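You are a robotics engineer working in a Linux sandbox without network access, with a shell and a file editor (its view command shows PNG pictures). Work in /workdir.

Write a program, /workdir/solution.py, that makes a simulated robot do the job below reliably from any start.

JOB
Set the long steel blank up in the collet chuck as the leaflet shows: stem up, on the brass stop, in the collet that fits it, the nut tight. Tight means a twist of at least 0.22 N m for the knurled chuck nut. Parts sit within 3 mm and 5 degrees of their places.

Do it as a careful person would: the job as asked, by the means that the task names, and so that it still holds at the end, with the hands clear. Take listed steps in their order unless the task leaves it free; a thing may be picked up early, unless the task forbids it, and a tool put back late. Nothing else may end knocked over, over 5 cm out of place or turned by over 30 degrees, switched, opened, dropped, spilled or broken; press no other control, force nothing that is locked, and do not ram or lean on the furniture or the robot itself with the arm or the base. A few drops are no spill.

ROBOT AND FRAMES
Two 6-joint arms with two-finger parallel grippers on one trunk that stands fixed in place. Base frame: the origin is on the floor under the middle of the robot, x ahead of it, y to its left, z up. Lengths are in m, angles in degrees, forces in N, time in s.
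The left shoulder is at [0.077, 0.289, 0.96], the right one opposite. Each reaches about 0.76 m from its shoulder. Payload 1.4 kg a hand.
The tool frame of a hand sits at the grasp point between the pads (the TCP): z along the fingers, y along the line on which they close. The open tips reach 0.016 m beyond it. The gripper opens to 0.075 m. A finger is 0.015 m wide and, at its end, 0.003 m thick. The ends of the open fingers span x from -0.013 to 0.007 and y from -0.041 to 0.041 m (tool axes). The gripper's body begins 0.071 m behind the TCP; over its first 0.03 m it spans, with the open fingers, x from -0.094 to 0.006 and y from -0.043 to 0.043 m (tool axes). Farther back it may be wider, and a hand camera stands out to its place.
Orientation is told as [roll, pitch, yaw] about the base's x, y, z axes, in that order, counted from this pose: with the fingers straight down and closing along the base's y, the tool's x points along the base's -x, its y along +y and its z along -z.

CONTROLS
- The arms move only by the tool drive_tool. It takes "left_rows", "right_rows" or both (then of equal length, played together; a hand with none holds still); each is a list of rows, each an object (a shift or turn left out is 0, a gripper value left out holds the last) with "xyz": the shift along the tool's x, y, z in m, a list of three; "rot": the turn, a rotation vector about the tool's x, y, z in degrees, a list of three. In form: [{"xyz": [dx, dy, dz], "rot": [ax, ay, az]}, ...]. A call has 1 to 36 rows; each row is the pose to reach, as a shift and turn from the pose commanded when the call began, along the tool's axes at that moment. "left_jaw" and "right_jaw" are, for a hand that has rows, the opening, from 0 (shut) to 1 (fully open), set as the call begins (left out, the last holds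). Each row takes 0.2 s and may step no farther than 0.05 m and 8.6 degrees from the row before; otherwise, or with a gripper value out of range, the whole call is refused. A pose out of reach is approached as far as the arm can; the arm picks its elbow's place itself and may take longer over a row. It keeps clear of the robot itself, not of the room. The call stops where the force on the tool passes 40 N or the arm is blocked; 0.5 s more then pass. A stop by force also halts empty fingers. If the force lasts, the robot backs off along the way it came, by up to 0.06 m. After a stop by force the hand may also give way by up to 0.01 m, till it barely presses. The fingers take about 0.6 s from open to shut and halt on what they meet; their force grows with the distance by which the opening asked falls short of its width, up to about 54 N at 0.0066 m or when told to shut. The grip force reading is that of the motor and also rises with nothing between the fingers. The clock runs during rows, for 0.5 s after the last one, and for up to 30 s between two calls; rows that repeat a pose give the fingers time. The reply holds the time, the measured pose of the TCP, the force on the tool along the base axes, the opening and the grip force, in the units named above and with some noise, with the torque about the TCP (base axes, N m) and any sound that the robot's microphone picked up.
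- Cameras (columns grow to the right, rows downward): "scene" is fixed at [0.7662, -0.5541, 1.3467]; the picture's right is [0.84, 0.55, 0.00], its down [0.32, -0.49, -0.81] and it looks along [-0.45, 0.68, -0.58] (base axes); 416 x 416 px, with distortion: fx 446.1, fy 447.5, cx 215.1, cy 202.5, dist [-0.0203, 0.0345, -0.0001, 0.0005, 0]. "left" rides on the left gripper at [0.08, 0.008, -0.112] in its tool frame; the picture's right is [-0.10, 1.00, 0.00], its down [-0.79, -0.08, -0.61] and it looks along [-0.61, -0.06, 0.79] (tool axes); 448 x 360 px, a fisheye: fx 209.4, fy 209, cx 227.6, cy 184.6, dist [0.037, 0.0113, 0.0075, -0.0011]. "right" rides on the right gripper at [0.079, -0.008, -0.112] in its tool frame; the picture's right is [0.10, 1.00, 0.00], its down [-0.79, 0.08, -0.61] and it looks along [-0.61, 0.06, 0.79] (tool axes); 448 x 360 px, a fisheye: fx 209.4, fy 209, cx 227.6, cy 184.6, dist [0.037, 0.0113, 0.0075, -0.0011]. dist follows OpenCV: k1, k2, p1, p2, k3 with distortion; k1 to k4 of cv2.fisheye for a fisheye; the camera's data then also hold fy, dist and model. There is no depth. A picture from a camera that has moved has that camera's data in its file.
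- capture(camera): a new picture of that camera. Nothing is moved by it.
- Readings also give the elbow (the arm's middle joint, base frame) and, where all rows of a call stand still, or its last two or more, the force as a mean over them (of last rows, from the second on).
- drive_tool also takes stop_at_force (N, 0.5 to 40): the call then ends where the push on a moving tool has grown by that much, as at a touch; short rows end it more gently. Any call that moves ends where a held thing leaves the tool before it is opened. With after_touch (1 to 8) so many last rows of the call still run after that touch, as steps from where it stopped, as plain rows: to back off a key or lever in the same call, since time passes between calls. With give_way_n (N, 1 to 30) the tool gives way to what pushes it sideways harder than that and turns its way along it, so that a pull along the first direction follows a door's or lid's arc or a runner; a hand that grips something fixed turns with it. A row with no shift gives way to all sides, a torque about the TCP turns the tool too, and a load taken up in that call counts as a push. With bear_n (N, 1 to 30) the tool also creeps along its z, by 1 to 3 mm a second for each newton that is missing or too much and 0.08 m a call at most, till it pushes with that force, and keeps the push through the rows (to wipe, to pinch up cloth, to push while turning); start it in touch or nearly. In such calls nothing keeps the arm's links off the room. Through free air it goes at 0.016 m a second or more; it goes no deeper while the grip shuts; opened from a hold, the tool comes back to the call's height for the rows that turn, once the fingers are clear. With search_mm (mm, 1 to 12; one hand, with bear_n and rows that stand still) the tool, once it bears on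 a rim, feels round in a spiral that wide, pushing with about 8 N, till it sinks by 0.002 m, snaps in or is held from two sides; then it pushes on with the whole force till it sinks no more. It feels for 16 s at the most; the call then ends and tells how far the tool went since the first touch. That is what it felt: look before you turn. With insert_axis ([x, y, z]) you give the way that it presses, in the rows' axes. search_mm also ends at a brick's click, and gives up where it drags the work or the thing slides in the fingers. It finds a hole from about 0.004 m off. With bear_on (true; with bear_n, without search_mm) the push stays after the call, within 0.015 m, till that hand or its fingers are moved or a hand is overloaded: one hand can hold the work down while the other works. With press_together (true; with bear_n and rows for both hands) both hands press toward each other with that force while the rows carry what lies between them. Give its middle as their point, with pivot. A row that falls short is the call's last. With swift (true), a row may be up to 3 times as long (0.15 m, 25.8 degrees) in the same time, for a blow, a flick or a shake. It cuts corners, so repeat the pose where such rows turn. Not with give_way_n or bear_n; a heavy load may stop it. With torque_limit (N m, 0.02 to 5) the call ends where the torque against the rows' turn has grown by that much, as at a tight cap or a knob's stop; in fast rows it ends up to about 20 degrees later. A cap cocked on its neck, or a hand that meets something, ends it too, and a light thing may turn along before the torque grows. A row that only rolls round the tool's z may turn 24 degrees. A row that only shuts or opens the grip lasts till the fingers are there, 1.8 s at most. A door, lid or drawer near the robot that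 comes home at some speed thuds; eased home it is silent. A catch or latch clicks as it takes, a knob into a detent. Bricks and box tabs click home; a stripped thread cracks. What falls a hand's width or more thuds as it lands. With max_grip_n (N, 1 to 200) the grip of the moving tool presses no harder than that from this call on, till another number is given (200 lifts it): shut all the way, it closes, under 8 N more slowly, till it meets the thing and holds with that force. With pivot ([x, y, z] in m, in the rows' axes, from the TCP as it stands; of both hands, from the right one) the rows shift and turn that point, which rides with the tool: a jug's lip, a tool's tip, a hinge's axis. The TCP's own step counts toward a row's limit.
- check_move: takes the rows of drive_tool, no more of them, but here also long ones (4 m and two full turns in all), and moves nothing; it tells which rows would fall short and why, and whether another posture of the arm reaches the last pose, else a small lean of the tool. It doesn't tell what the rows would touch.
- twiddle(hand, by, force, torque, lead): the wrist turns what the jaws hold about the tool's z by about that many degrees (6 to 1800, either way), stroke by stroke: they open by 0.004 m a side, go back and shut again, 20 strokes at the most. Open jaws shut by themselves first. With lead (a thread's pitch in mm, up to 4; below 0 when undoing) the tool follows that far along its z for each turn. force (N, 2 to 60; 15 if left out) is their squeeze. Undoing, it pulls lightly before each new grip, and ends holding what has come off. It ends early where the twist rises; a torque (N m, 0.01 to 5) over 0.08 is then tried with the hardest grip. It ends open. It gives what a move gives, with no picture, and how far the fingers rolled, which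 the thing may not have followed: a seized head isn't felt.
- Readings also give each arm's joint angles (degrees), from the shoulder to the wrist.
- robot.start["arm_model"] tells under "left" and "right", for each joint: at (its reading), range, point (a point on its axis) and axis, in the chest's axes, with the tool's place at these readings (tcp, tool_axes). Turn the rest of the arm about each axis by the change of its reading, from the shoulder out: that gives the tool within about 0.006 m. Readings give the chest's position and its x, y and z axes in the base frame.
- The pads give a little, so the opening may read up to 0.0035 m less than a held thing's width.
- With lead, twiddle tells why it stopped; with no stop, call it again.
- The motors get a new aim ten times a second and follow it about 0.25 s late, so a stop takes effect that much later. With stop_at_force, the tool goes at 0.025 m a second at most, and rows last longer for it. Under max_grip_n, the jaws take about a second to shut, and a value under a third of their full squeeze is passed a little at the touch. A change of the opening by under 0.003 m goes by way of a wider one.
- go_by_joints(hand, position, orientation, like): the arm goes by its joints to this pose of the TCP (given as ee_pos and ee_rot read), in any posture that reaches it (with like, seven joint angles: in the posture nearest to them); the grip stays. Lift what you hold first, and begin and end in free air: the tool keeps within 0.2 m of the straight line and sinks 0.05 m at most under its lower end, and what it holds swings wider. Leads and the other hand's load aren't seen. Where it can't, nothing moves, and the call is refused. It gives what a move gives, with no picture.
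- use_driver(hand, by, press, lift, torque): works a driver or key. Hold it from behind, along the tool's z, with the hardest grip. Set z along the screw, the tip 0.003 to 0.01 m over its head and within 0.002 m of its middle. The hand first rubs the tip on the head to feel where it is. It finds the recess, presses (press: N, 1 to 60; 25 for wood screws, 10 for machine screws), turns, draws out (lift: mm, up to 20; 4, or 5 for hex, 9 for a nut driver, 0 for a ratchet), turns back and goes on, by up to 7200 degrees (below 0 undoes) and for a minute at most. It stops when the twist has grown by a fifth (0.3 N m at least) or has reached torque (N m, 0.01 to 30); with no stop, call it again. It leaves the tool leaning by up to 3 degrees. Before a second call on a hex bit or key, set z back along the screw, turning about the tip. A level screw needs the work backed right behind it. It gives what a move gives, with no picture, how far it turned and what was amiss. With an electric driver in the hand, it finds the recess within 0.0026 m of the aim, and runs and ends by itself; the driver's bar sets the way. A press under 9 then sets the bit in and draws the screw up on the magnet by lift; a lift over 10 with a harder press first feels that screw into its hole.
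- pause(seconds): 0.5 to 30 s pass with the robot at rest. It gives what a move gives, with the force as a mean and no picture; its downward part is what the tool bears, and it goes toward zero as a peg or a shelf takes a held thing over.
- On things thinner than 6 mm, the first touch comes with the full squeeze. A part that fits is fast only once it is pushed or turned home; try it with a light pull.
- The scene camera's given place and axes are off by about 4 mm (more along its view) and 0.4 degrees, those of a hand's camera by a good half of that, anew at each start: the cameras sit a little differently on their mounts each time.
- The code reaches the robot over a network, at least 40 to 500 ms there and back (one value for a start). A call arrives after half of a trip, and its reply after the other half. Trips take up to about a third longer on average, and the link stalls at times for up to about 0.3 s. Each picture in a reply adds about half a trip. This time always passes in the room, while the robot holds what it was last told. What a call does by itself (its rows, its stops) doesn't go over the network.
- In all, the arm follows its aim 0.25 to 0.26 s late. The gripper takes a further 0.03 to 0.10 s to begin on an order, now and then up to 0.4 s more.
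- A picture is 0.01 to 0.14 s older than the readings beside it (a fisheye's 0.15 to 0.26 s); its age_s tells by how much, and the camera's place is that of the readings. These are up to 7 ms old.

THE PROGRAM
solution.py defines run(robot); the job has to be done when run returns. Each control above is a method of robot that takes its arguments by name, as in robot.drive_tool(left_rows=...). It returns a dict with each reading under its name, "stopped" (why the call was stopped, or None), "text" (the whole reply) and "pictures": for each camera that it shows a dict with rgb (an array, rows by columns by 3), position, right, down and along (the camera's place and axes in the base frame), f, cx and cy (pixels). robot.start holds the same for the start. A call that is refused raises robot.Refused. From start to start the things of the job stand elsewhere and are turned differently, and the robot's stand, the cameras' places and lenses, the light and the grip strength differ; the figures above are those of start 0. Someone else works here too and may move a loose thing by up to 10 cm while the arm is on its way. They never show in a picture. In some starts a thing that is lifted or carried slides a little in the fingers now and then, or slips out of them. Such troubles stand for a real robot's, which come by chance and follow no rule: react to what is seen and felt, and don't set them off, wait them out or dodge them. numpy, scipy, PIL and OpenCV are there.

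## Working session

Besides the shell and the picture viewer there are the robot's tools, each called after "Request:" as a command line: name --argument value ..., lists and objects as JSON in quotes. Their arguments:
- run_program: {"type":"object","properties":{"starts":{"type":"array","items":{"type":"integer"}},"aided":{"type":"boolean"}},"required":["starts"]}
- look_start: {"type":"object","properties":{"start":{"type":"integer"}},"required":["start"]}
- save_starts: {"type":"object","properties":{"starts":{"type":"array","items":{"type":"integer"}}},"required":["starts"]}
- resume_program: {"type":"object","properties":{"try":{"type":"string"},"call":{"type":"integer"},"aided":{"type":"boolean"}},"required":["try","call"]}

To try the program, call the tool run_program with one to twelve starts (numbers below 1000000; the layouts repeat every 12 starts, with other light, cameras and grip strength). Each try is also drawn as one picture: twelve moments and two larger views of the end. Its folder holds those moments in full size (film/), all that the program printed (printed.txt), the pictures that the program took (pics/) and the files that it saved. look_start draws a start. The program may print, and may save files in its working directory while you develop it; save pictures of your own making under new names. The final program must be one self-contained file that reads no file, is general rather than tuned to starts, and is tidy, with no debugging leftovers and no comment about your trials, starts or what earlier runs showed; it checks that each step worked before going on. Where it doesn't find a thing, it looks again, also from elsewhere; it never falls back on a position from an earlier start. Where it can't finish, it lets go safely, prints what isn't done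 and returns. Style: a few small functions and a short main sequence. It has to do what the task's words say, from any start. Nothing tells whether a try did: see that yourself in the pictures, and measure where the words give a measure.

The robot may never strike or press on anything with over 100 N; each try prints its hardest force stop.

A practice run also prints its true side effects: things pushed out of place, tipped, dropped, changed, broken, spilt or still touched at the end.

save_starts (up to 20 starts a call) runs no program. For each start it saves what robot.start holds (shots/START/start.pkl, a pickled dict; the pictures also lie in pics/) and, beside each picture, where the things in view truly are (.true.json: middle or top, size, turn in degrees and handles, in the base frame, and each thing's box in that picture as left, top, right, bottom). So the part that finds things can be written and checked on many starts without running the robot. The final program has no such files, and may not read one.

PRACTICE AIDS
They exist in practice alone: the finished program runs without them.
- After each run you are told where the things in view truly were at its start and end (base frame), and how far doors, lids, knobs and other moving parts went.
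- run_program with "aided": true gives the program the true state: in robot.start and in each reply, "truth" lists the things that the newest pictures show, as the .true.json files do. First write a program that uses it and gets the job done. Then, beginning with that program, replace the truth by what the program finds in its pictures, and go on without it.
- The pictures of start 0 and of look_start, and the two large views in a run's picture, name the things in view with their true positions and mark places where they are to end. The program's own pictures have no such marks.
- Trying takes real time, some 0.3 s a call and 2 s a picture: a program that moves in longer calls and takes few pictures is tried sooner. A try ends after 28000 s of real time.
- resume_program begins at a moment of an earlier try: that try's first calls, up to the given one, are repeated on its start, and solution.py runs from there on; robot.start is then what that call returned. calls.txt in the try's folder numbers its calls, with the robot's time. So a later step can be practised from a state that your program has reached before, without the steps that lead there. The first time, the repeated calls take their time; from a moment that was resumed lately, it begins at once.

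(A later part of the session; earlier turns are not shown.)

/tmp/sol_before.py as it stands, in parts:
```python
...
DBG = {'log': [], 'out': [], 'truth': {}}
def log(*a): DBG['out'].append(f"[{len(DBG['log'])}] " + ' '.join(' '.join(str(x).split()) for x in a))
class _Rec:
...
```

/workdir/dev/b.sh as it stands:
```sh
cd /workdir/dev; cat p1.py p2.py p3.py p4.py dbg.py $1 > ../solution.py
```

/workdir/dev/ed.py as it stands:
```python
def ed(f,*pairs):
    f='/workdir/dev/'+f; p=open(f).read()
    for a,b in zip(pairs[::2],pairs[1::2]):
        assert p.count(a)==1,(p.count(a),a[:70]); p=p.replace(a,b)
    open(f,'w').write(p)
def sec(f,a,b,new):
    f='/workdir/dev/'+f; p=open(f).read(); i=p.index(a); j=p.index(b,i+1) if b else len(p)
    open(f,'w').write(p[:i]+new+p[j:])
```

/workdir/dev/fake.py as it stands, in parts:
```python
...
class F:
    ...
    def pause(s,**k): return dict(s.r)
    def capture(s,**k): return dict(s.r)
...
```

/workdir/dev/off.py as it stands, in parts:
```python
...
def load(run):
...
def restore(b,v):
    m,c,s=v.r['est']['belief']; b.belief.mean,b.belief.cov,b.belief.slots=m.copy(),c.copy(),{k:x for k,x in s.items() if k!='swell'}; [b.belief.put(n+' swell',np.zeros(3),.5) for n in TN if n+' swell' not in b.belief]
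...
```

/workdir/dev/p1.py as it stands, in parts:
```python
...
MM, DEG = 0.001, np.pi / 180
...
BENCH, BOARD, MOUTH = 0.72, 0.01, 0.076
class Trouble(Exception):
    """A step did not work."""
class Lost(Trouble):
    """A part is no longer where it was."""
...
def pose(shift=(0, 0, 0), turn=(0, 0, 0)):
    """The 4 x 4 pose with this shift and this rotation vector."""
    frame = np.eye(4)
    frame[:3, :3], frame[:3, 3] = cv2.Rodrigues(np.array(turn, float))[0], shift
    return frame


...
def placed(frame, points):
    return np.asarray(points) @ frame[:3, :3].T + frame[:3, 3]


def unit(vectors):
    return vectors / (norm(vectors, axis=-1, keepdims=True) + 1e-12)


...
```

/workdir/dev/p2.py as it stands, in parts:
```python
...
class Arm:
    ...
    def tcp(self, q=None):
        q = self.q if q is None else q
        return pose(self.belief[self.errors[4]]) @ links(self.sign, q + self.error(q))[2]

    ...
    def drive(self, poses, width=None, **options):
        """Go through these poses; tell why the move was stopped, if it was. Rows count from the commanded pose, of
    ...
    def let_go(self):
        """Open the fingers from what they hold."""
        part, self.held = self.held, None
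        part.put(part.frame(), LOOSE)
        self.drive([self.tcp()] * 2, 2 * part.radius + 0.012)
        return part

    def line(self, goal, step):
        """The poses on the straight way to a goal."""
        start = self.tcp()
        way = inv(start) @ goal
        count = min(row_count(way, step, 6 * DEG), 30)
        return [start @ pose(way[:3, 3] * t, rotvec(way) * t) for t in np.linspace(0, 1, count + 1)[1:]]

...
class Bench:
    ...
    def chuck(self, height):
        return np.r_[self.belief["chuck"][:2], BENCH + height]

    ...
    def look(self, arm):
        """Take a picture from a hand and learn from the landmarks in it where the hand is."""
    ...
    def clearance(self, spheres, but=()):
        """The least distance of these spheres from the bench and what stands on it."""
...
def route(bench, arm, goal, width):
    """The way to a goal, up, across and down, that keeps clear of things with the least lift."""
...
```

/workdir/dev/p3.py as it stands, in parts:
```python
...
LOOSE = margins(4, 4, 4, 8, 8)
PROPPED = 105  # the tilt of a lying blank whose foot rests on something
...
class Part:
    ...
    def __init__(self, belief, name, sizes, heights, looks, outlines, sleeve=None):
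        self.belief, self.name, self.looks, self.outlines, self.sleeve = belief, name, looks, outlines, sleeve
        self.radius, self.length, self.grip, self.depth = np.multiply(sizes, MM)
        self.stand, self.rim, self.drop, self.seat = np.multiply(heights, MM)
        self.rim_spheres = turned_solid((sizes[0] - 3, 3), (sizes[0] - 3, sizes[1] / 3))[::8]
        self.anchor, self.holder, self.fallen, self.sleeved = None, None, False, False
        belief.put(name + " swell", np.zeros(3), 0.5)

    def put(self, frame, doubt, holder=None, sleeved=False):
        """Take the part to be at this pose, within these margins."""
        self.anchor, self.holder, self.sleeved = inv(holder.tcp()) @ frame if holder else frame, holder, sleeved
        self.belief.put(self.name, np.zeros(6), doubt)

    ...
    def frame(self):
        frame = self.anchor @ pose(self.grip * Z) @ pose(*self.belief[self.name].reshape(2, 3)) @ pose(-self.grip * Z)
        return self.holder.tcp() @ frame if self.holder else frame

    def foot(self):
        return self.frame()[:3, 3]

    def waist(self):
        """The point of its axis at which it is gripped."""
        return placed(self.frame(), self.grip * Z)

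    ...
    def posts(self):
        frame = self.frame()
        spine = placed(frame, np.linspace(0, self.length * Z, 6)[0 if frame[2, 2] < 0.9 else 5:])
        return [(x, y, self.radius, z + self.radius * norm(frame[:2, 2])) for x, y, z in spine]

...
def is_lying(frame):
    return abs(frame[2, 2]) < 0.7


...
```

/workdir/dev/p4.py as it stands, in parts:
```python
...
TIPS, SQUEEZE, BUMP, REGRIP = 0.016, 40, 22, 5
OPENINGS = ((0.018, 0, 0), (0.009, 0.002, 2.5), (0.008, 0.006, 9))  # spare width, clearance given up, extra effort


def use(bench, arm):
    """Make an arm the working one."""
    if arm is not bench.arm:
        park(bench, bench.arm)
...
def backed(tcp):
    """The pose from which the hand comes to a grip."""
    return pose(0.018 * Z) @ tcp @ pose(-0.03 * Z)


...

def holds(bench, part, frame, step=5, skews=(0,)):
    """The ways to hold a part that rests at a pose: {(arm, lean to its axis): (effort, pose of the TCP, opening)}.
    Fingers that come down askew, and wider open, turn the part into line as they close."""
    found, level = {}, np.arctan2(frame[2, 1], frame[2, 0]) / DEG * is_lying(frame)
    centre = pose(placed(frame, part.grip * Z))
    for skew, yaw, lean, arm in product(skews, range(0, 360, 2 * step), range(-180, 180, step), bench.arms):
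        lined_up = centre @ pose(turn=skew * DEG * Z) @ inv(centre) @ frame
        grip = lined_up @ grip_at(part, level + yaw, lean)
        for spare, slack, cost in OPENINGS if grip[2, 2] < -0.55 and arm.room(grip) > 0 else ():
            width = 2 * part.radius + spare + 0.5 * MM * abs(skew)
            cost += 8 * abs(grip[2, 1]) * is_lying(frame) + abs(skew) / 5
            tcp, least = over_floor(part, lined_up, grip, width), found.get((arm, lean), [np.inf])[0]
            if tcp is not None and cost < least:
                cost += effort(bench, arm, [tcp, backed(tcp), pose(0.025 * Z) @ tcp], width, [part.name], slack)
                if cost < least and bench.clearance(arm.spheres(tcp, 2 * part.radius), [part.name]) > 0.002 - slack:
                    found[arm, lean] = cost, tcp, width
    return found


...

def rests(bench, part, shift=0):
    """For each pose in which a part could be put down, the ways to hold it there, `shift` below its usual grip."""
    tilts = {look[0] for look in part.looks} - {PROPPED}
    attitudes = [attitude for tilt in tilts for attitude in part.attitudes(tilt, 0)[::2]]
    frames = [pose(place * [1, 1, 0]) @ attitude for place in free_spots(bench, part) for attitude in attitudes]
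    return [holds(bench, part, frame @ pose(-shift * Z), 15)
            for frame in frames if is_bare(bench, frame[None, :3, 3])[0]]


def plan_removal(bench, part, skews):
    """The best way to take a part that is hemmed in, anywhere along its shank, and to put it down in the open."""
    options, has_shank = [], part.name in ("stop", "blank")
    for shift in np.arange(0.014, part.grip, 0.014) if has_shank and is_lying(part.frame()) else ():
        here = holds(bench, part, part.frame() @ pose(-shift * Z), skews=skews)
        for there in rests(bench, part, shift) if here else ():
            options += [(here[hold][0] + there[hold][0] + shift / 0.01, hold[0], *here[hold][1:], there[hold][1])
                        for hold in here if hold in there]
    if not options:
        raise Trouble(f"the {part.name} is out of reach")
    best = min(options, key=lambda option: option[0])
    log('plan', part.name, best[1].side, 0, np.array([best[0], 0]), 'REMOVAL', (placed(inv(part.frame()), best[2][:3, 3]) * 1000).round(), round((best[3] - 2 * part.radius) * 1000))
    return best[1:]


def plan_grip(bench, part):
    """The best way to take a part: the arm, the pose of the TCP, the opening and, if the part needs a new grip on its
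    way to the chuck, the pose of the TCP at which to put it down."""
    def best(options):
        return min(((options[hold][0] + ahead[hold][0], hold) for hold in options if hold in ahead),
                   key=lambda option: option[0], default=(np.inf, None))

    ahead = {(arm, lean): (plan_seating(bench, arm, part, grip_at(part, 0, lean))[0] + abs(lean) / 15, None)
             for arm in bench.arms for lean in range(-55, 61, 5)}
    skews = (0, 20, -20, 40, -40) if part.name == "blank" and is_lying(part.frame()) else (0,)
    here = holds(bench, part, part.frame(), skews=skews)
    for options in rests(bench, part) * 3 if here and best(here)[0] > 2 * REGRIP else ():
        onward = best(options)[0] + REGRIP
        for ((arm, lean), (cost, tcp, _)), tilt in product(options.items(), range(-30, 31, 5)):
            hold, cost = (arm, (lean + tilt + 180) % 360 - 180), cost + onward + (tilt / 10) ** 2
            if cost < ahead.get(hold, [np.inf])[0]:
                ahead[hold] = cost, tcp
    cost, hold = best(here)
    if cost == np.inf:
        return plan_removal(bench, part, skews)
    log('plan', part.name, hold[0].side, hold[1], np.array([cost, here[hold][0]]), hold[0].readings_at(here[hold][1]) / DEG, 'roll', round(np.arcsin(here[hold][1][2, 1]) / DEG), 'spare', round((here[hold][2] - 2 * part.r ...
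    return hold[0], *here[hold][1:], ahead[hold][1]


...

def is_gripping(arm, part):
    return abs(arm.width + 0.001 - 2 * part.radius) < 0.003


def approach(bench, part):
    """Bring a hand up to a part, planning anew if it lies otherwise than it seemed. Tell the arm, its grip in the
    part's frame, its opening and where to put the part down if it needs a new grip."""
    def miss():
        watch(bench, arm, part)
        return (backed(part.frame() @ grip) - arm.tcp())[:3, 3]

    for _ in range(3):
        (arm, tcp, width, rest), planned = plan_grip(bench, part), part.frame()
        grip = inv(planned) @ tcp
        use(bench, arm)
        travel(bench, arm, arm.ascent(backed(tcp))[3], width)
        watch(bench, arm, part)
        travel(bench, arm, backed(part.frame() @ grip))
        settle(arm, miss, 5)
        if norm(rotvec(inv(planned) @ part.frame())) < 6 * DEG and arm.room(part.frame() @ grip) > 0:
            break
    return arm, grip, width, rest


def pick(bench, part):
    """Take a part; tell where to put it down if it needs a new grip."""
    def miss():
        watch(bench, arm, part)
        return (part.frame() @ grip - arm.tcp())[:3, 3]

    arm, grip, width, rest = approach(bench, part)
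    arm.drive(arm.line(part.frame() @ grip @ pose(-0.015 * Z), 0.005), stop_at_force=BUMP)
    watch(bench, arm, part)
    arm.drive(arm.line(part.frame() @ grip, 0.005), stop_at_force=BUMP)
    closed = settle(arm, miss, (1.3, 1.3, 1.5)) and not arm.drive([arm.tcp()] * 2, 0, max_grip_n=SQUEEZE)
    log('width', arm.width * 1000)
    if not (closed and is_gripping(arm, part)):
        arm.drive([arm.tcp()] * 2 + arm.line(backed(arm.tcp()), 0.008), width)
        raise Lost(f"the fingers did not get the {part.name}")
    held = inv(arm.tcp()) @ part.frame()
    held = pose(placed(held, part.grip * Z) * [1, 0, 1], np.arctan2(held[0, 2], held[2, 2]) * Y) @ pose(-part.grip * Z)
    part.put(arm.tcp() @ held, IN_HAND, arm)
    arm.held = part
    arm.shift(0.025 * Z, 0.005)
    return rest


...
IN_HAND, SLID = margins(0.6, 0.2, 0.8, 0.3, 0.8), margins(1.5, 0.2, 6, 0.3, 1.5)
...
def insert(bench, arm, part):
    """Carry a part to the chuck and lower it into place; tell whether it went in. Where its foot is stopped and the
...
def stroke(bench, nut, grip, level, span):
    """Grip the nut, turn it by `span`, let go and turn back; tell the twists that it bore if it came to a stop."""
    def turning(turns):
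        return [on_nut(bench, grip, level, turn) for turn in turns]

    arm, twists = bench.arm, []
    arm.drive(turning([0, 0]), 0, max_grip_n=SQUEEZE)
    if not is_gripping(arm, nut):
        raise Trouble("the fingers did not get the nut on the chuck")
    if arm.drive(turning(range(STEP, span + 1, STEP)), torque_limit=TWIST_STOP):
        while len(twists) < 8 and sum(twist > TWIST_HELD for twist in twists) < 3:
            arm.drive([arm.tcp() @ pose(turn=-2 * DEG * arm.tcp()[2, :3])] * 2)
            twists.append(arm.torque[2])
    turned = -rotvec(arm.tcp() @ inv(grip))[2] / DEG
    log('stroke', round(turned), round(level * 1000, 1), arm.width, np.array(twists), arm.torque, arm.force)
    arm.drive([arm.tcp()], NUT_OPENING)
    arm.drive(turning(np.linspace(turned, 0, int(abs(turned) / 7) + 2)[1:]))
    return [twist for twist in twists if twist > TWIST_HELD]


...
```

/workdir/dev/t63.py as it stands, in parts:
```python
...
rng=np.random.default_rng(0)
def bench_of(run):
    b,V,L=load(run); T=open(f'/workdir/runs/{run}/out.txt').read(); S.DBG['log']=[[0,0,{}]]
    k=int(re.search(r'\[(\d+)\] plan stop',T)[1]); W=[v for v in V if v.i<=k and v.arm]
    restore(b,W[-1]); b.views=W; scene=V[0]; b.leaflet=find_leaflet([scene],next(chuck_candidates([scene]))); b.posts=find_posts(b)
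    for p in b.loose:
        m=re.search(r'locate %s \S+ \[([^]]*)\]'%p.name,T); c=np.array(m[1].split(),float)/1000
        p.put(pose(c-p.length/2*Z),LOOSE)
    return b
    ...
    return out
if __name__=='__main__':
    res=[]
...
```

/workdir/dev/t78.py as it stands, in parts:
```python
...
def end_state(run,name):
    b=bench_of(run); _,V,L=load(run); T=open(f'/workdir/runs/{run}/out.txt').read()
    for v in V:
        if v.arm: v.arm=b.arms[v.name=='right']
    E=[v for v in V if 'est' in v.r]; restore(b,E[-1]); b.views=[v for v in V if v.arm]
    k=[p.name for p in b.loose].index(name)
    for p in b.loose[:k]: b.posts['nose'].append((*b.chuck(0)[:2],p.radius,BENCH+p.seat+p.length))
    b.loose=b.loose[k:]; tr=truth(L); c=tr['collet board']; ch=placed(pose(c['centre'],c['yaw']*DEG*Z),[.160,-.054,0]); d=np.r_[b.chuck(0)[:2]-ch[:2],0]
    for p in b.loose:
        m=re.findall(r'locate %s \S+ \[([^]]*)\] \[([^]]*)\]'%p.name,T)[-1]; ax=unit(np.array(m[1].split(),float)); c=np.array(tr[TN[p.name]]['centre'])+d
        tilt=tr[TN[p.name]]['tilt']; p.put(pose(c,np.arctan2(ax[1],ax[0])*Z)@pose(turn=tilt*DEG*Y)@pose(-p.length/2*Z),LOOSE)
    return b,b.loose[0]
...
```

```bash
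cd /workdir/dev; grep -l REMOVAL ../runs/*/out.txt; grep -h REMOVAL ../runs/*/out.txt | cut -c1-120 | head; cat off.py | head -40; python3 - <<'E'
from ed import *
ed('p4.py','''OPENINGS = ((0.018, 0, 0), (0.009, 0.002, 2.5), (0.008, 0.006, 9))  # spare width, clearance given up, extra effort
''','''OPENINGS = ((0.018, 0, 0), (0.009, 0.002, 2.5), (0.008, 0.006, 9))  # spare width, clearance given up, extra effort
SQUARE, ASKEW, ENDWISE = (0,), (0, 20, -20, 40, -40), (90,)
# Grips on a part that lies hemmed in: how far below its usual grip, how much higher off the bench, at which skews.
LAST_RESORTS = {"stop": [(0.008, 0.005, ENDWISE)], "collet": [(0, 0.006, SQUARE)],
                "blank": [(shift, 0, ASKEW) for shift in (0.014, 0.028, 0.042)], "nut": []}
''',
'step=5, skews=(0,)):','step=5, skews=SQUARE):',
'''            width = 2 * part.radius + spare + 0.5 * MM * abs(skew)
''','''            width = spare + (part.length if skew in ENDWISE else 2 * part.radius + 0.5 * MM * abs(skew))
''')
s=open('p4.py').read()
a=s.index('def plan_removal'); b=s.index('def plan_grip')
s=s[:a]+'''def plan_removal(bench, part):
    """The best way, if there is one, to take a part that lies hemmed in and to put it down in the open."""
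    options = [(np.inf, None)]
    for shift, lift, skews in LAST_RESORTS[part.name] if is_lying(part.frame()) else ():
        here = holds(bench, part, pose(lift * Z) @ part.frame() @ pose(-shift * Z), skews=skews)
        for there in rests(bench, part, shift) if here else ():
            options += [(here[hold][0] + there[hold][0] + shift / 0.01, (hold[0], *here[hold][1:], there[hold][1]))
                        for hold in here if hold in there]
    log('plan', part.name, 'REMOVAL', *(lambda c, b: [] if b is None else [b[0].side, round(c, 1), (placed(inv(part.frame()), b[1][:3, 3]) * 1000).round(), b[1][:3, 1:3].T, round(b[2] * 1000), b[3][:3, 1:].T])(*min(options, key=lambda option: option[0])))
    return min(options, key=lambda option: option[0])[1]


'''+s[b:]
open('p4.py','w').write(s)
ed('p4.py','''    skews = (0, 20, -20, 40, -40) if part.name == "blank" and is_lying(part.frame()) else (0,)
    here = holds(bench, part, part.frame(), skews=skews)
''','''    here = holds(bench, part, part.frame(), skews=ASKEW if part.name == "blank" and is_lying(part.frame()) else SQUARE)
''','''    if cost == np.inf:
        return plan_removal(bench, part, skews)
    log('plan', part.name, hold[0].side''','''    removal = plan_removal(bench, part) if cost == np.inf or part.misses % 2 else None
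    if cost == np.inf and not removal:
        raise Trouble(f"the {part.name} is out of reach")
    if hold: log('plan', part.name, hold[0].side''',
'''    return hold[0], *here[hold][1:], ahead[hold][1]
''','''    return removal or (hold[0], *here[hold][1:], ahead[hold][1])
''',
'''    """For each pose in which a part could be put down, the ways to hold it there, `shift` below its usual grip."""
    tilts = {look[0] for look in part.looks} - {PROPPED}
''','''    """For each pose in which a part could be put down, the ways to hold it there. One that is held `shift` below its
    usual grip is not stood up."""
    tilts = {look[0] for look in part.looks if look[0] or not shift} - {PROPPED}
''',
'''def is_gripping(arm, part):
    return abs(arm.width + 0.001 - 2 * part.radius) < 0.003
''','''def is_gripping(arm, width):
    return abs(arm.width + 0.001 - width) < 0.003
''',
'is_gripping(arm, nut)','is_gripping(arm, 2 * nut.radius)',
'''    if not (closed and is_gripping(arm, part)):
        arm.drive([arm.tcp()] * 2 + arm.line(backed(arm.tcp()), 0.008), width)
        raise Lost(f"the fingers did not get the {part.name}")
    held = inv(arm.tcp()) @ part.frame()
    held = pose(placed(held, part.grip * Z) * [1, 0, 1], np.arctan2(held[0, 2], held[2, 2]) * Y) @ pose(-part.grip * Z)
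    part.put(arm.tcp() @ held, IN_HAND, arm)
    arm.held = part
''','''    held, span = squared(part, inv(arm.tcp()) @ part.frame())
    if not (closed and is_gripping(arm, span)):
        arm.drive([arm.tcp()] * 2 + arm.line(backed(arm.tcp()), 0.008), width)
        part.misses += 1
        raise Lost(f"the fingers did not get the {part.name}")
    part.put(arm.tcp() @ held, IN_HAND, arm)
    arm.held, part.misses = part, 0
''',
'''def approach(bench, part):''','''def squared(part, frame):
    """The pose in the tool frame into which closing fingers bring a part from this one, and its width between them."""
    if abs(frame[1, 2]) > 0.9:
        middle, turn, span = part.length / 2 * Z, -np.sign(frame[1, 2]) * 90 * DEG * X, part.length
    else:
        middle, turn, span = part.grip * Z, np.arctan2(frame[0, 2], frame[2, 2]) * Y, 2 * part.radius
    return pose(placed(frame, middle) * [1, 0, 1], turn) @ pose(-middle), span


def approach(bench, part):''')
ed('p2.py','self.drive([self.tcp()] * 2, 2 * part.radius + 0.012)','self.drive([self.tcp()] * 2, max(self.width, 2 * part.radius) + 0.012)')
ed('p3.py','self.anchor, self.holder, self.fallen, self.sleeved = None, None, False, False','self.anchor, self.holder, self.fallen, self.sleeved, self.misses = None, None, False, False, 0')
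E
sh b.sh; python3 t78.py 036_start99:stop 046_start327:stop 039_start4118:blank 2>&1 | tail
```

```text
../runs/042_start49/out.txt
[167] plan blank right 0 [4.04 0. ] REMOVAL [-12. -0. 23.] 18
import sys,pickle,os,glob; sys.path.insert(0,'/workdir'); sys.path.insert(0,'/workdir/dev')
from solution import *
import solution as S
from mont import mont
class R0:
    def __init__(s,start): s.start=start
def load(run):
    start,L=pickle.load(open(glob.glob(f'/workdir/runs/{run}/log.pkl')[0],'rb'))
    b=Bench(R0(start)); V=[]
    for i,(name,kw,r) in enumerate(L):
        if name=='capture':
            c=kw['camera']; arm={'left':b.arms[0],'right':b.arms[1]}.get(c)
            v=View(r['pictures'][c],arm); v.i=i+1; v.r=r; v.name=c; V.append(v)
        elif 'left_ee_pos' in r:
            for a in b.arms: a.note(r)
    return b,V,L
def restore(b,v):
    m,c,s=v.r['est']['belief']; b.belief.mean,b.belief.cov,b.belief.slots=m.copy(),c.copy(),{k:x for k,x in s.items() if k!='swell'}; [b.belief.put(n+' swell',np.zeros(3),.5) for n in TN if n+' swell' not in b.belief]
def bgr(x): return np.ascontiguousarray(np.clip(np.nan_to_num(x),0,255).astype(np.uint8)[...,::-1])
def zoom(v,centre,w=62,h=75,s=5,pts=(),rot=True,gain=1.1):
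    c=(v.pixels(centre) if len(centre)==3 else np.array(centre)).round().astype(int)
    im=cv2.copyMakeBorder(bgr(v.rgb*gain),300,300,300,300,0)[300+c[1]-h:300+c[1]+h,300+c[0]-w:300+c[0]+w]
    im=cv2.resize(im,None,fx=s,fy=s,interpolation=cv2.INTER_CUBIC)
    cols=[(0,255,255),(255,0,255),(0,255,0),(255,128,0)]
    for k,P in enumerate(pts):
        P=np.asarray(P)
        for p in (v.pixels(P) if P.shape[-1]==3 else P):
            q=(p-c+[w,h]+.5)*s-.5; cv2.circle(im,(int(round(q[0])),int(round(q[1]))),1,cols[k%4],-1)
    return np.ascontiguousarray(im[::-1,::-1]) if rot else im
TN={'stop':'depth stop','collet':'red-ringed collet','blank':'long steel blank','nut':'knurled chuck nut'}
def truth(L,upto=None):
    T={}
    for n,kw,r in L[:upto]: T.update({t['name']:t for t in r.get('truth',[])})
    return T
def recal(run,n=8):
    b,V,L=load(run); scene=V[0]; near=next(chuck_candidates([scene])); b.leaflet=find_leaflet([scene],near); S.DBG['log']=[[0,0,{}]]
    for k in range(1,len(V),8):
        W=V[k:k+8]; arm=W[0].arm
        if k>n or arm.calibrated or len(W)<8: break
        it=iter(W)
Traceback (most recent call last):
  File "/workdir/dev/t78.py", line 17, in <module>
    run,name=a.split(':'); b,p=end_state(run,name); t=time.time()
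                               ~~~~~~~~~^^^^^^^^^^
  File "/workdir/dev/t78.py", line 10, in end_state
    b.loose=b.loose[k:]; tr=truth(L); c=tr['collet board']; ch=placed(pose(c['centre'],c['yaw']*DEG*Z),[.160,-.054,0]); d=np.r_[b.chuck(0)[:2]-ch[:2],0]
                                        ~~^^^^^^^^^^^^^^^^
KeyError: 'collet board'
```

```bash
cd /workdir/dev; cat > t87.py <<'E'
from t63 import *
def end_state(run,name):
    b=bench_of(run); _,V,L=load(run); T=open(f'/workdir/runs/{run}/out.txt').read()
    for v in V:
        if v.arm: v.arm=b.arms[v.name=='right']
    E=[v for v in V if 'est' in v.r]; restore(b,E[-1]); b.views=[v for v in V if v.arm]
    k=[p.name for p in b.loose].index(name)
    for p in b.loose[:k]: b.posts['nose'].append((*b.chuck(0)[:2],p.radius,BENCH+p.seat+p.length))
    b.loose=b.loose[k:]
    for p in b.loose:
        m=re.findall(r'locate %s \S+ \[([^]]*)\] \[([^]]*)\]'%p.name,T)[-1]; ax=unit(np.array(m[1].split(),float)); c=np.array(m[0].split(),float)/1000
        p.put(pose(c,np.arctan2(ax[1],ax[0])*Z)@pose(turn=np.arccos(ax[2])*Y)@pose(-p.length/2*Z),LOOSE)
    return b,b.loose[0]
if __name__=='__main__':
  for a in sys.argv[1:]:
    run,name=a.split(':'); b,p=end_state(run,name); t=time.time(); S.DBG['out']=[]
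    print(a,p.waist(),p.frame()[:3,2],'leaflet',placed(inv(b.leaflet),p.waist())*1000)
    try: plan_grip(b,p); print('  ',*S.DBG['out'],round(time.time()-t))
    except Trouble: print('  X',len(holds(b,p,p.frame())),round(time.time()-t))
E
python3 t87.py 036_start99:stop 046_start327:stop 039_start4118:blank 2>&1 | tail
```

```text
036_start99:stop [ 0.71 -0.11  0.73] [-0.39  0.92  0.01] leaflet [ -57.81 -294.1   -17.23]
  X 0 2
046_start327:stop [ 0.74 -0.13  0.73] [-0.74  0.67  0.  ] leaflet [ -44.46 -342.81  -12.88]
  X 0 2
039_start4118:blank [0.72 0.05 0.78] [0.11 0.16 0.98] leaflet [   3.04 -205.79   61.31]
  X 0 2
```

```bash
cd /workdir/dev; nproc; cat > t88.py <<'E'
from t63 import *
from multiprocessing import Pool
def job(run):
    try: b=bench_of(run)
    except Exception as e: return []
    p=b.loose[0]; out=[]
    c=p.foot()*[1,1,0]; blank=b.loose[2].foot()*[1,1,0]; along=unit(blank-c); side=np.cross(Z,along)
    ends=lambda f: holds(b,p,pose(.005*Z)@f@pose(-.008*Z),10,ENDWISE)
    for s in (-1,1):
        for t in (-.04,0,.04):
            f=pose(c+t*along+s*.0365*side+(BENCH+.008)*Z,np.arctan2(along[1],along[0])*Z)@pose(turn=90*DEG*Y)@pose(-.015*Z)
            out.append((run,'edge',s,t,bool(holds(b,p,f,10)),bool(ends(f)),False))
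    n=0
    while n<14:
        at=(c+b.chuck(0)*[1,1,0])/2+np.r_[rng.normal(0,.08,2),BENCH+p.radius]
        f=pose(at,rng.uniform(0,360)*DEG*Z)@pose(turn=90*DEG*Y)@pose(-p.length/2*Z); sp=placed(f,np.linspace(0,p.length*Z,5))
        if b.clearance(np.c_[sp+.005*Z,np.full(5,.008)],[p.name])<0: continue
        n+=1
        if not holds(b,p,f): out.append((run,'rand',0,0,False,bool(ends(f)),bool(holds(b,p,f@pose(-.014*Z)))))
        else: out.append((run,'ok',0,0,True,0,0))
    return out
if __name__=='__main__':
    runs=[r.split('/')[-1] for r in sorted(glob.glob('/workdir/runs/04[45]*'))]
    R=sum(Pool(4).map(job,runs),[])
    from collections import Counter
    for k,v in sorted(Counter((r[1],r[2],*r[4:]) for r in R).items()): print(k,v)
E
OMP_NUM_THREADS=1 timeout 550 python3 t88.py
```

```text
2
('edge', -1, False, False, False) 3
('edge', 1, False, False, False) 3
('ok', 0, True, 0, 0) 13
('rand', 0, False, False, False) 1
```

```bash
cd /workdir/dev; ls -d ../runs/04[3-6]*/log.pkl | wc -l; ls -d ../runs/*/log.pkl | cut -d/ -f3 | tr '\n' ' '; df -h /workdir | tail -1; cat > /tmp/q.py <<'E'
import sys; sys.path.insert(0,'/workdir/dev')
from t63 import *
for r in sorted(glob.glob('/workdir/runs/04[45]*'))[:24]:
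    try:
        b=bench_of(r.split('/')[-1]); print(r,[p.foot() for p in b.loose],b.chuck(0))
    except Exception as e: print(r,repr(e)[:80])
E
python3 /tmp/q.py | cut -c1-220
```

```text
7
003_start0 004_start0 004_start7 008_start10 008_start11 008_start3 008_start4 008_start6 008_start8 009_start10 009_start3 009_start4 009_start6 010_start11 011_start10 011_start8 012_start10 013_start22 013_start6 014_start6 016_start0 016_start1 016_start10 016_start11 016_start2 016_start3 016_start4 016_start5 016_start6 016_start7 016_start8 016_start9 017_start0 017_start3 017_start4 017_start9 018_start4 019_start0 019_start3 019_start4 019_start9 020_start0 020_start1 020_start10 020_start11 020_start2 020_start3 020_start4 020_start5 020_start6 020_start7 020_start8 020_start9 022_start12 022_start13 022_start14 022_start16 022_start18 022_start23 023_start6 024_start15 024_start16 024_start17 024_start18 024_start19 024_start20 024_start21 024_start22 025_start15 025_start16 025_start17 025_start18 025_start20 025_start22 026_start16 026_start17 026_start18 026_start20 026_start22 026_start24 027_start25 027_start26 027_start27 027_start28 027_start29 027_start30 027_start31 027_start32 027_start33 027_start34 027_start35 027_start36 028_start33 028_start37 028_start38 028_start39 028_start40 028_start41 028_start42 028_start43 028_start44 028_start45 028_start46 028_start47 029_start30 029_start33 029_start35 029_start43 029_start48 029_start49 029_start50 029_start51 029_start52 029_start53 029_start54 029_start55 030_start52 030_start56 030_start57 030_start58 030_start59 030_start60 030_start61 030_start62 030_start63 030_start66 031_start52 031_start57 031_start59 031_start60 031_start64 031_start65 031_start67 031_start68 032_start69 032_start70 032_start71 032_start72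 032_start73 032_start74 032_start75 032_start76 032_start77 032_start78 032_start79 032_start80 033_start52 033_start76 033_start81 033_start82 034_start83 034_start84 034_start85 034_start86 034_start87 034_start88 034_start89 034_start90 035_start33 035_start35 035_start37 035_start44 035_start48 035_start69 035_start77 035_start78 036_start100 036_start101 036_start102 036_start91 036_start92 036_start93 036_start94 036_start95 036_start96 036_start97 036_start98 036_start99 037_start103 037_start104 037_start105 037_start106 037_start107 037_start108 037_start109 037_start110 037_start111 037_start112 037_start113 037_start114 038_start11 038_start4 039_start10124 039_start11125 039_start1115 039_start12126 039_start2116 039_start3117 039_start4118 039_start5119 039_start6120 039_start7121 039_start8122 039_start9123 040_start48 040_start49 040_start50 040_start51 040_start52 040_start53 040_start54 040_start55 040_start56 040_start57 040_start58 040_start59 041_start48 041_start49 041_start50 041_start51 041_start52 041_start53 041_start54 041_start55 041_start56 041_start57 041_start58 041_start59 042_start49 042_start52 042_start54 042_start59 045_start63003 046_start303 046_start315 046_start327 046_start339 046_start351 046_start363 /dev/vda        252G   17G   65G  21% /
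/workdir/runs/044_start107011 IndexError('list index out of range')
/workdir/runs/044_start218012 IndexError('list index out of range')
/workdir/runs/044_start30012 IndexError('list index out of range')
/workdir/runs/044_start329001 IndexError('list index out of range')
/workdir/runs/044_start41005 IndexError('list index out of range')
/workdir/runs/044_start440002 IndexError('list index out of range')
/workdir/runs/044_start52010 IndexError('list index out of range')
/workdir/runs/044_start551003 IndexError('list index out of range')
/workdir/runs/044_start63003 IndexError('list index out of range')
/workdir/runs/044_start74008 IndexError('list index out of range')
/workdir/runs/044_start85001 IndexError('list index out of range')
/workdir/runs/044_start96006 IndexError('list index out of range')
/workdir/runs/045_start63003 [array([ 0.7 , -0.03,  0.72]), array([0.41, 0.14, 0.72]), array([ 0.6 , -0.02,  0.73]), array([0.5 , 0.09, 0.72])] [0.4  0.01 0.72]
```

```bash
cd /workdir/dev; python3 - <<'E'
from ed import *
ed('t88.py',"c=p.foot()*[1,1,0]; blank","""if 'stop seat' not in b.belief: return []
    c=np.r_[b.belief['stop seat'],0]; blank""",'.0365','.046','(-.04,0,.04)','(-.05,0,.05)',"04[45]*","03[67]*",'Pool(4)','Pool(2)')
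E
OMP_NUM_THREADS=1 timeout 570 python3 t88.py
```

```text
('edge', -1, False, False, False) 4
('edge', -1, True, False, False) 21
('edge', -1, True, True, False) 47
('edge', 1, True, False, False) 6
('edge', 1, True, True, False) 66
('ok', 0, True, 0, 0) 329
('rand', 0, False, False, False) 7
```

```bash
cd /workdir/dev; cat > inj5.py <<'E'


# ---- resuming
_init = _Rec.__init__
def _init2(s, robot):
    _init(s, robot); s.start = dict(robot.pause(seconds=0.5))
    s.start['pictures'] = {c: robot.capture(camera=c)['pictures'][c] for c in ('left', 'right', 'scene')}
_Rec.__init__ = _init2
E
sh b.sh inj5.py
```

```text
(no output)
```

Request:
resume_program --try "047_start605" --call 310 --aided true

```text
start 605: the program ran to its end; ended at 1507 s after 401 calls; force stops 0; side effects: none; picture: runs/048_start605/film.png
truly, at the start (base frame, m): depth stop middle [0.447, -0.056, 0.735], turned -14.0 degrees; red-ringed collet middle [0.407, 0.113, 0.738], turned -1.0 degrees; long steel blank middle [0.575, -0.02, 0.772], turned -41.0 degrees; knurled chuck nut middle [0.469, 0.085, 0.733], turned 123.0 degrees; blue-ringed collet middle [0.364, 0.204, 0.748], turned -45.0 degrees; yellow-ringed collet middle [0.277, 0.117, 0.748], turned -45.0 degrees; collet board middle [0.32, 0.16, 0.729], turned -45.0 degrees; collet chuck leaflet middle [0.623, 0.191, 0.867], turned -45.0 degrees; chuck parts board middle [0.532, -0.071, 0.732], turned -41.0 degrees; round nozzle middle [0.574, -0.185, 0.746], turned -45.0 degrees; coolant valve fitting middle [0.634, -0.125, 0.759], turned -45.0 degrees; two-way branch middle [0.625, -0.236, 0.752], turned -45.0 degrees; hose board middle [0.631, -0.179, 0.73], turned -45.0 degrees; short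 hose piece middle [0.689, -0.173, 0.751], turned -45.0 degrees
truly, at the end (base frame, m): long steel blank middle [0.395, 0.009, 0.812], turned -34.0 degrees; knurled chuck nut middle [0.395, 0.009, 0.797], turned 119.0 degrees; blue-ringed collet middle [0.364, 0.204, 0.748], turned -45.0 degrees; collet board middle [0.32, 0.16, 0.729], turned -45.0 degrees; yellow-ringed collet middle [0.277, 0.117, 0.748], turned -45.0 degrees
the fingers did not get the stop
The nut went down by 4.3 mm and bore 0.56 N m.
```

```bash
cd /workdir/runs/048_start605; grep -E "plan|LOST|BEARS|width|locate stop|!|truth|insert|brass" out.txt | cut -c1-230 | head -50
```

```text
[31] locate stop 0.24 stop:[487. -52. 728.] tilt 90 yaw -33.0
[42] locate stop 0.17 stop:[487. -52. 728.] tilt 90 yaw -33.0
[54] locate stop 0.84 [491. -54.4 728.5] [-0.55 -0.83 0.01] stop:[487. -52. 728.] tilt 90 yaw -33.0
[54] plan stop right -45 [3.87 0.31] [ 23.43 45.56 110.41 -16.18 22.46 24.75] roll 0 spare 18 
[99] width 34.6
[100] LOST the fingers did not get the stop
[100] truth stop:[487. -52. 728.] tilt 90 yaw -33.0 collet:[407. 113. 738.] tilt 0 yaw -1.0 blank:[577. -19. 772.] tilt 0 yaw -41.0 nut:[469. 85. 733.] tilt 0 yaw 123.0
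[112] locate stop 0.89 [485.8 -57.9 727.3] [-0.55 -0.84 0. ] stop:[487. -52. 728.] tilt 90 yaw -33.0
[112] plan stop REMOVAL right 19.5 [-15. -2. 15.] [[ 0.55 0.84 0. ] [ 0.22 -0.14 -0.97]] 48 [[-1. 0. -0. ] [ 0. 0.26 -0.97] [ 0.34 0.05 0.74]]
[112] plan stop right -45 [4.02 0.52] [ 23.53 43.22 115.95 -23.39 24.43 24.55] roll 0 spare 18 
[128] width 28.6
[137] truth stop:[334. 62. 728.] tilt 90 yaw 91.0 collet:[407. 113. 738.] tilt 0 yaw -1.0 blank:[577. -19. 772.] tilt 0 yaw -41.0 nut:[469. 85. 733.] tilt 0 yaw 123.0
[149] locate stop 0.95 [335. 57.2 728.9] [-1. 0.01 -0.01] stop:[334. 62. 728.] tilt 90 yaw 91.0
[149] plan stop right -75 [9.75 0.79] [ 54.85 48.73 90.15 27.75 -11.02 -55.03] roll 0 spare 18 ('VIA', array([[-0.5 , -0.87, 0. ], [ 0.35, 0.08, 0.73]]))
[163] width 15.8
[170] truth stop:[340. 77. 728.] tilt 90 yaw 151.0 collet:[407. 113. 738.] tilt 0 yaw -1.0 blank:[577. -19. 772.] tilt 0 yaw -41.0 nut:[469. 85. 733.] tilt 0 yaw 123.0
[181] locate stop 0.89 [341.1 73.4 727.6] [-0.5 -0.87 0. ] stop:[340. 77. 728.] tilt 90 yaw 151.0
[181] plan stop right -45 [3.97 0.47] [ 52.42 39.93 125.86 -35.01 7.31 5.21] roll 0 spare 18 
[198] width 15.2
[218] insert False [-0.58 -0.3 66.92] [-3.3 -2. 2.1]
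[220] truth stop:[395. 9. 755.] tilt 0 yaw -6.0 collet:[407. 113. 738.] tilt 0 yaw -1.0 blank:[577. -19. 772.] tilt 0 yaw -41.0 nut:[469. 85. 733.] tilt 0 yaw 123.0
[224] brass True
[224] plan collet left 0 [0.58 0.44] [-21.41 45.48 96.59 37.87 -3.22 70.55] roll 0 spare 18 
[241] width 24.1
[250] insert False [ 0.13 -0.22 68.08] [0.8 0.4 0.3]
[252] truth stop:[395. 9. 755.] tilt 0 yaw -6.0 collet:[396. 9. 788.] tilt 0 yaw -61.0 blank:[577. -19. 772.] tilt 0 yaw -41.0 nut:[469. 85. 733.] tilt 0 yaw 123.0
[256] plan blank right 25 [1.68 0.02] [28.58 67.87 42.48 40.32 2.09 0.89] roll 0 spare 18 
[278] width 11.2
[290] insert False [-0.29 0.5 53.36] [-0.7 0.3 -0.3]
[292] truth stop:[395. 9. 755.] tilt 0 yaw -6.0 collet:[395. 9. 788.] tilt 0 yaw -61.0 blank:[395. 9. 812.] tilt 0 yaw -34.0 nut:[469. 85. 733.] tilt 0 yaw 123.0
[295] plan nut left 0 [0.1 0. ] [-27.59 67.59 53.16 58.82 -2.38 -3.32] roll 0 spare 18 
[314] width 41.2
[328] insert False [ 0.26 0.62 69.72] [-0.3 0. -0.5]
[330] truth stop:[395. 9. 755.] tilt 0 yaw -6.0 collet:[395. 9. 788.] tilt 0 yaw -61.0 blank:[395. 9. 812.] tilt 0 yaw -34.0 nut:[395. 9. 801.] tilt 0 yaw 143.0
[334] stroke plan left 1.962292935384555 [ 0. 0. -1.] 144
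[385] ! drive_tool stopped in row 18 (left hand): the torque grew by the amount asked; the commanded pose is now the measured one ['stopped in row 18 (left hand): the torque grew by the amount asked; the commanded pose is now the 
```

```bash
cd /workdir/dev; python3 - <<'E'
from ed import *
ed('p4.py','''def rests(bench, part, shift=0):
    """For each pose in which a part could be put down, the ways to hold it there. One that is held `shift` below its
    usual grip is not stood up."""
    tilts = {look[0] for look in part.looks if look[0] or not shift} - {PROPPED}
''','''def rests(bench, part, shift=0, but=()):
    """For each pose in which a part could be put down, the ways to hold it there, `shift` below its usual grip."""
    tilts = {look[0] for look in part.looks} - {PROPPED, *but}
''','for there in rests(bench, part, shift) if here','for there in rests(bench, part, shift, but=(0, 180)) if here',
'hemmed in and to put it down in the open','hemmed in and to lay it down in the open')
E
cat > inj6.py <<'E'


# ---- drops put in for practice
_travel, _seat, _plan_grip = travel, seat, plan_grip
def travel(bench, arm, goal, width=None):
    if arm.held and arm.held.name in DBG['drop']:
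        DBG['drop'].remove(arm.held.name); way = route(bench, arm, goal, 0); k = min(DBG['rng'].integers(2, 7), len(way) - 1)
        arm.drive(way[:k]); part, arm.held = arm.held, None
        tilt = pose(turn=DBG['rng'].choice([-1, 1]) * 22 * DEG * Y); arm.drive([way[k - 1] @ tilt])
        arm.drive([way[k - 1] @ tilt] * 2, 2 * part.radius + 0.006); log('DROP', part.name, part.foot() * 1000); arm.held = part
        arm.drive([arm.tcp()], 0)
    _travel(bench, arm, goal, width)
def plan_grip(bench, part):
    if is_lying(part.frame()) and part.name in DBG['force']: DBG['force'].remove(part.name); part.misses = 1
    return _plan_grip(bench, part)
def seat(bench, part):
    if 'drop' not in DBG or part.name == 'stop':
        DBG['rng'] = np.random.default_rng(int(bench.robot.start['pictures']['left']['rgb'].sum())); DBG['drop'] = list(DROPS); DBG['force'] = list(DROPS)
    if part.name not in DROPS: return
    _seat(bench, part)
def tighten(bench, nut): pass
DROPS = ('stop', 'collet')
E
sh b.sh inj6.py
```

```text
(no output)
```

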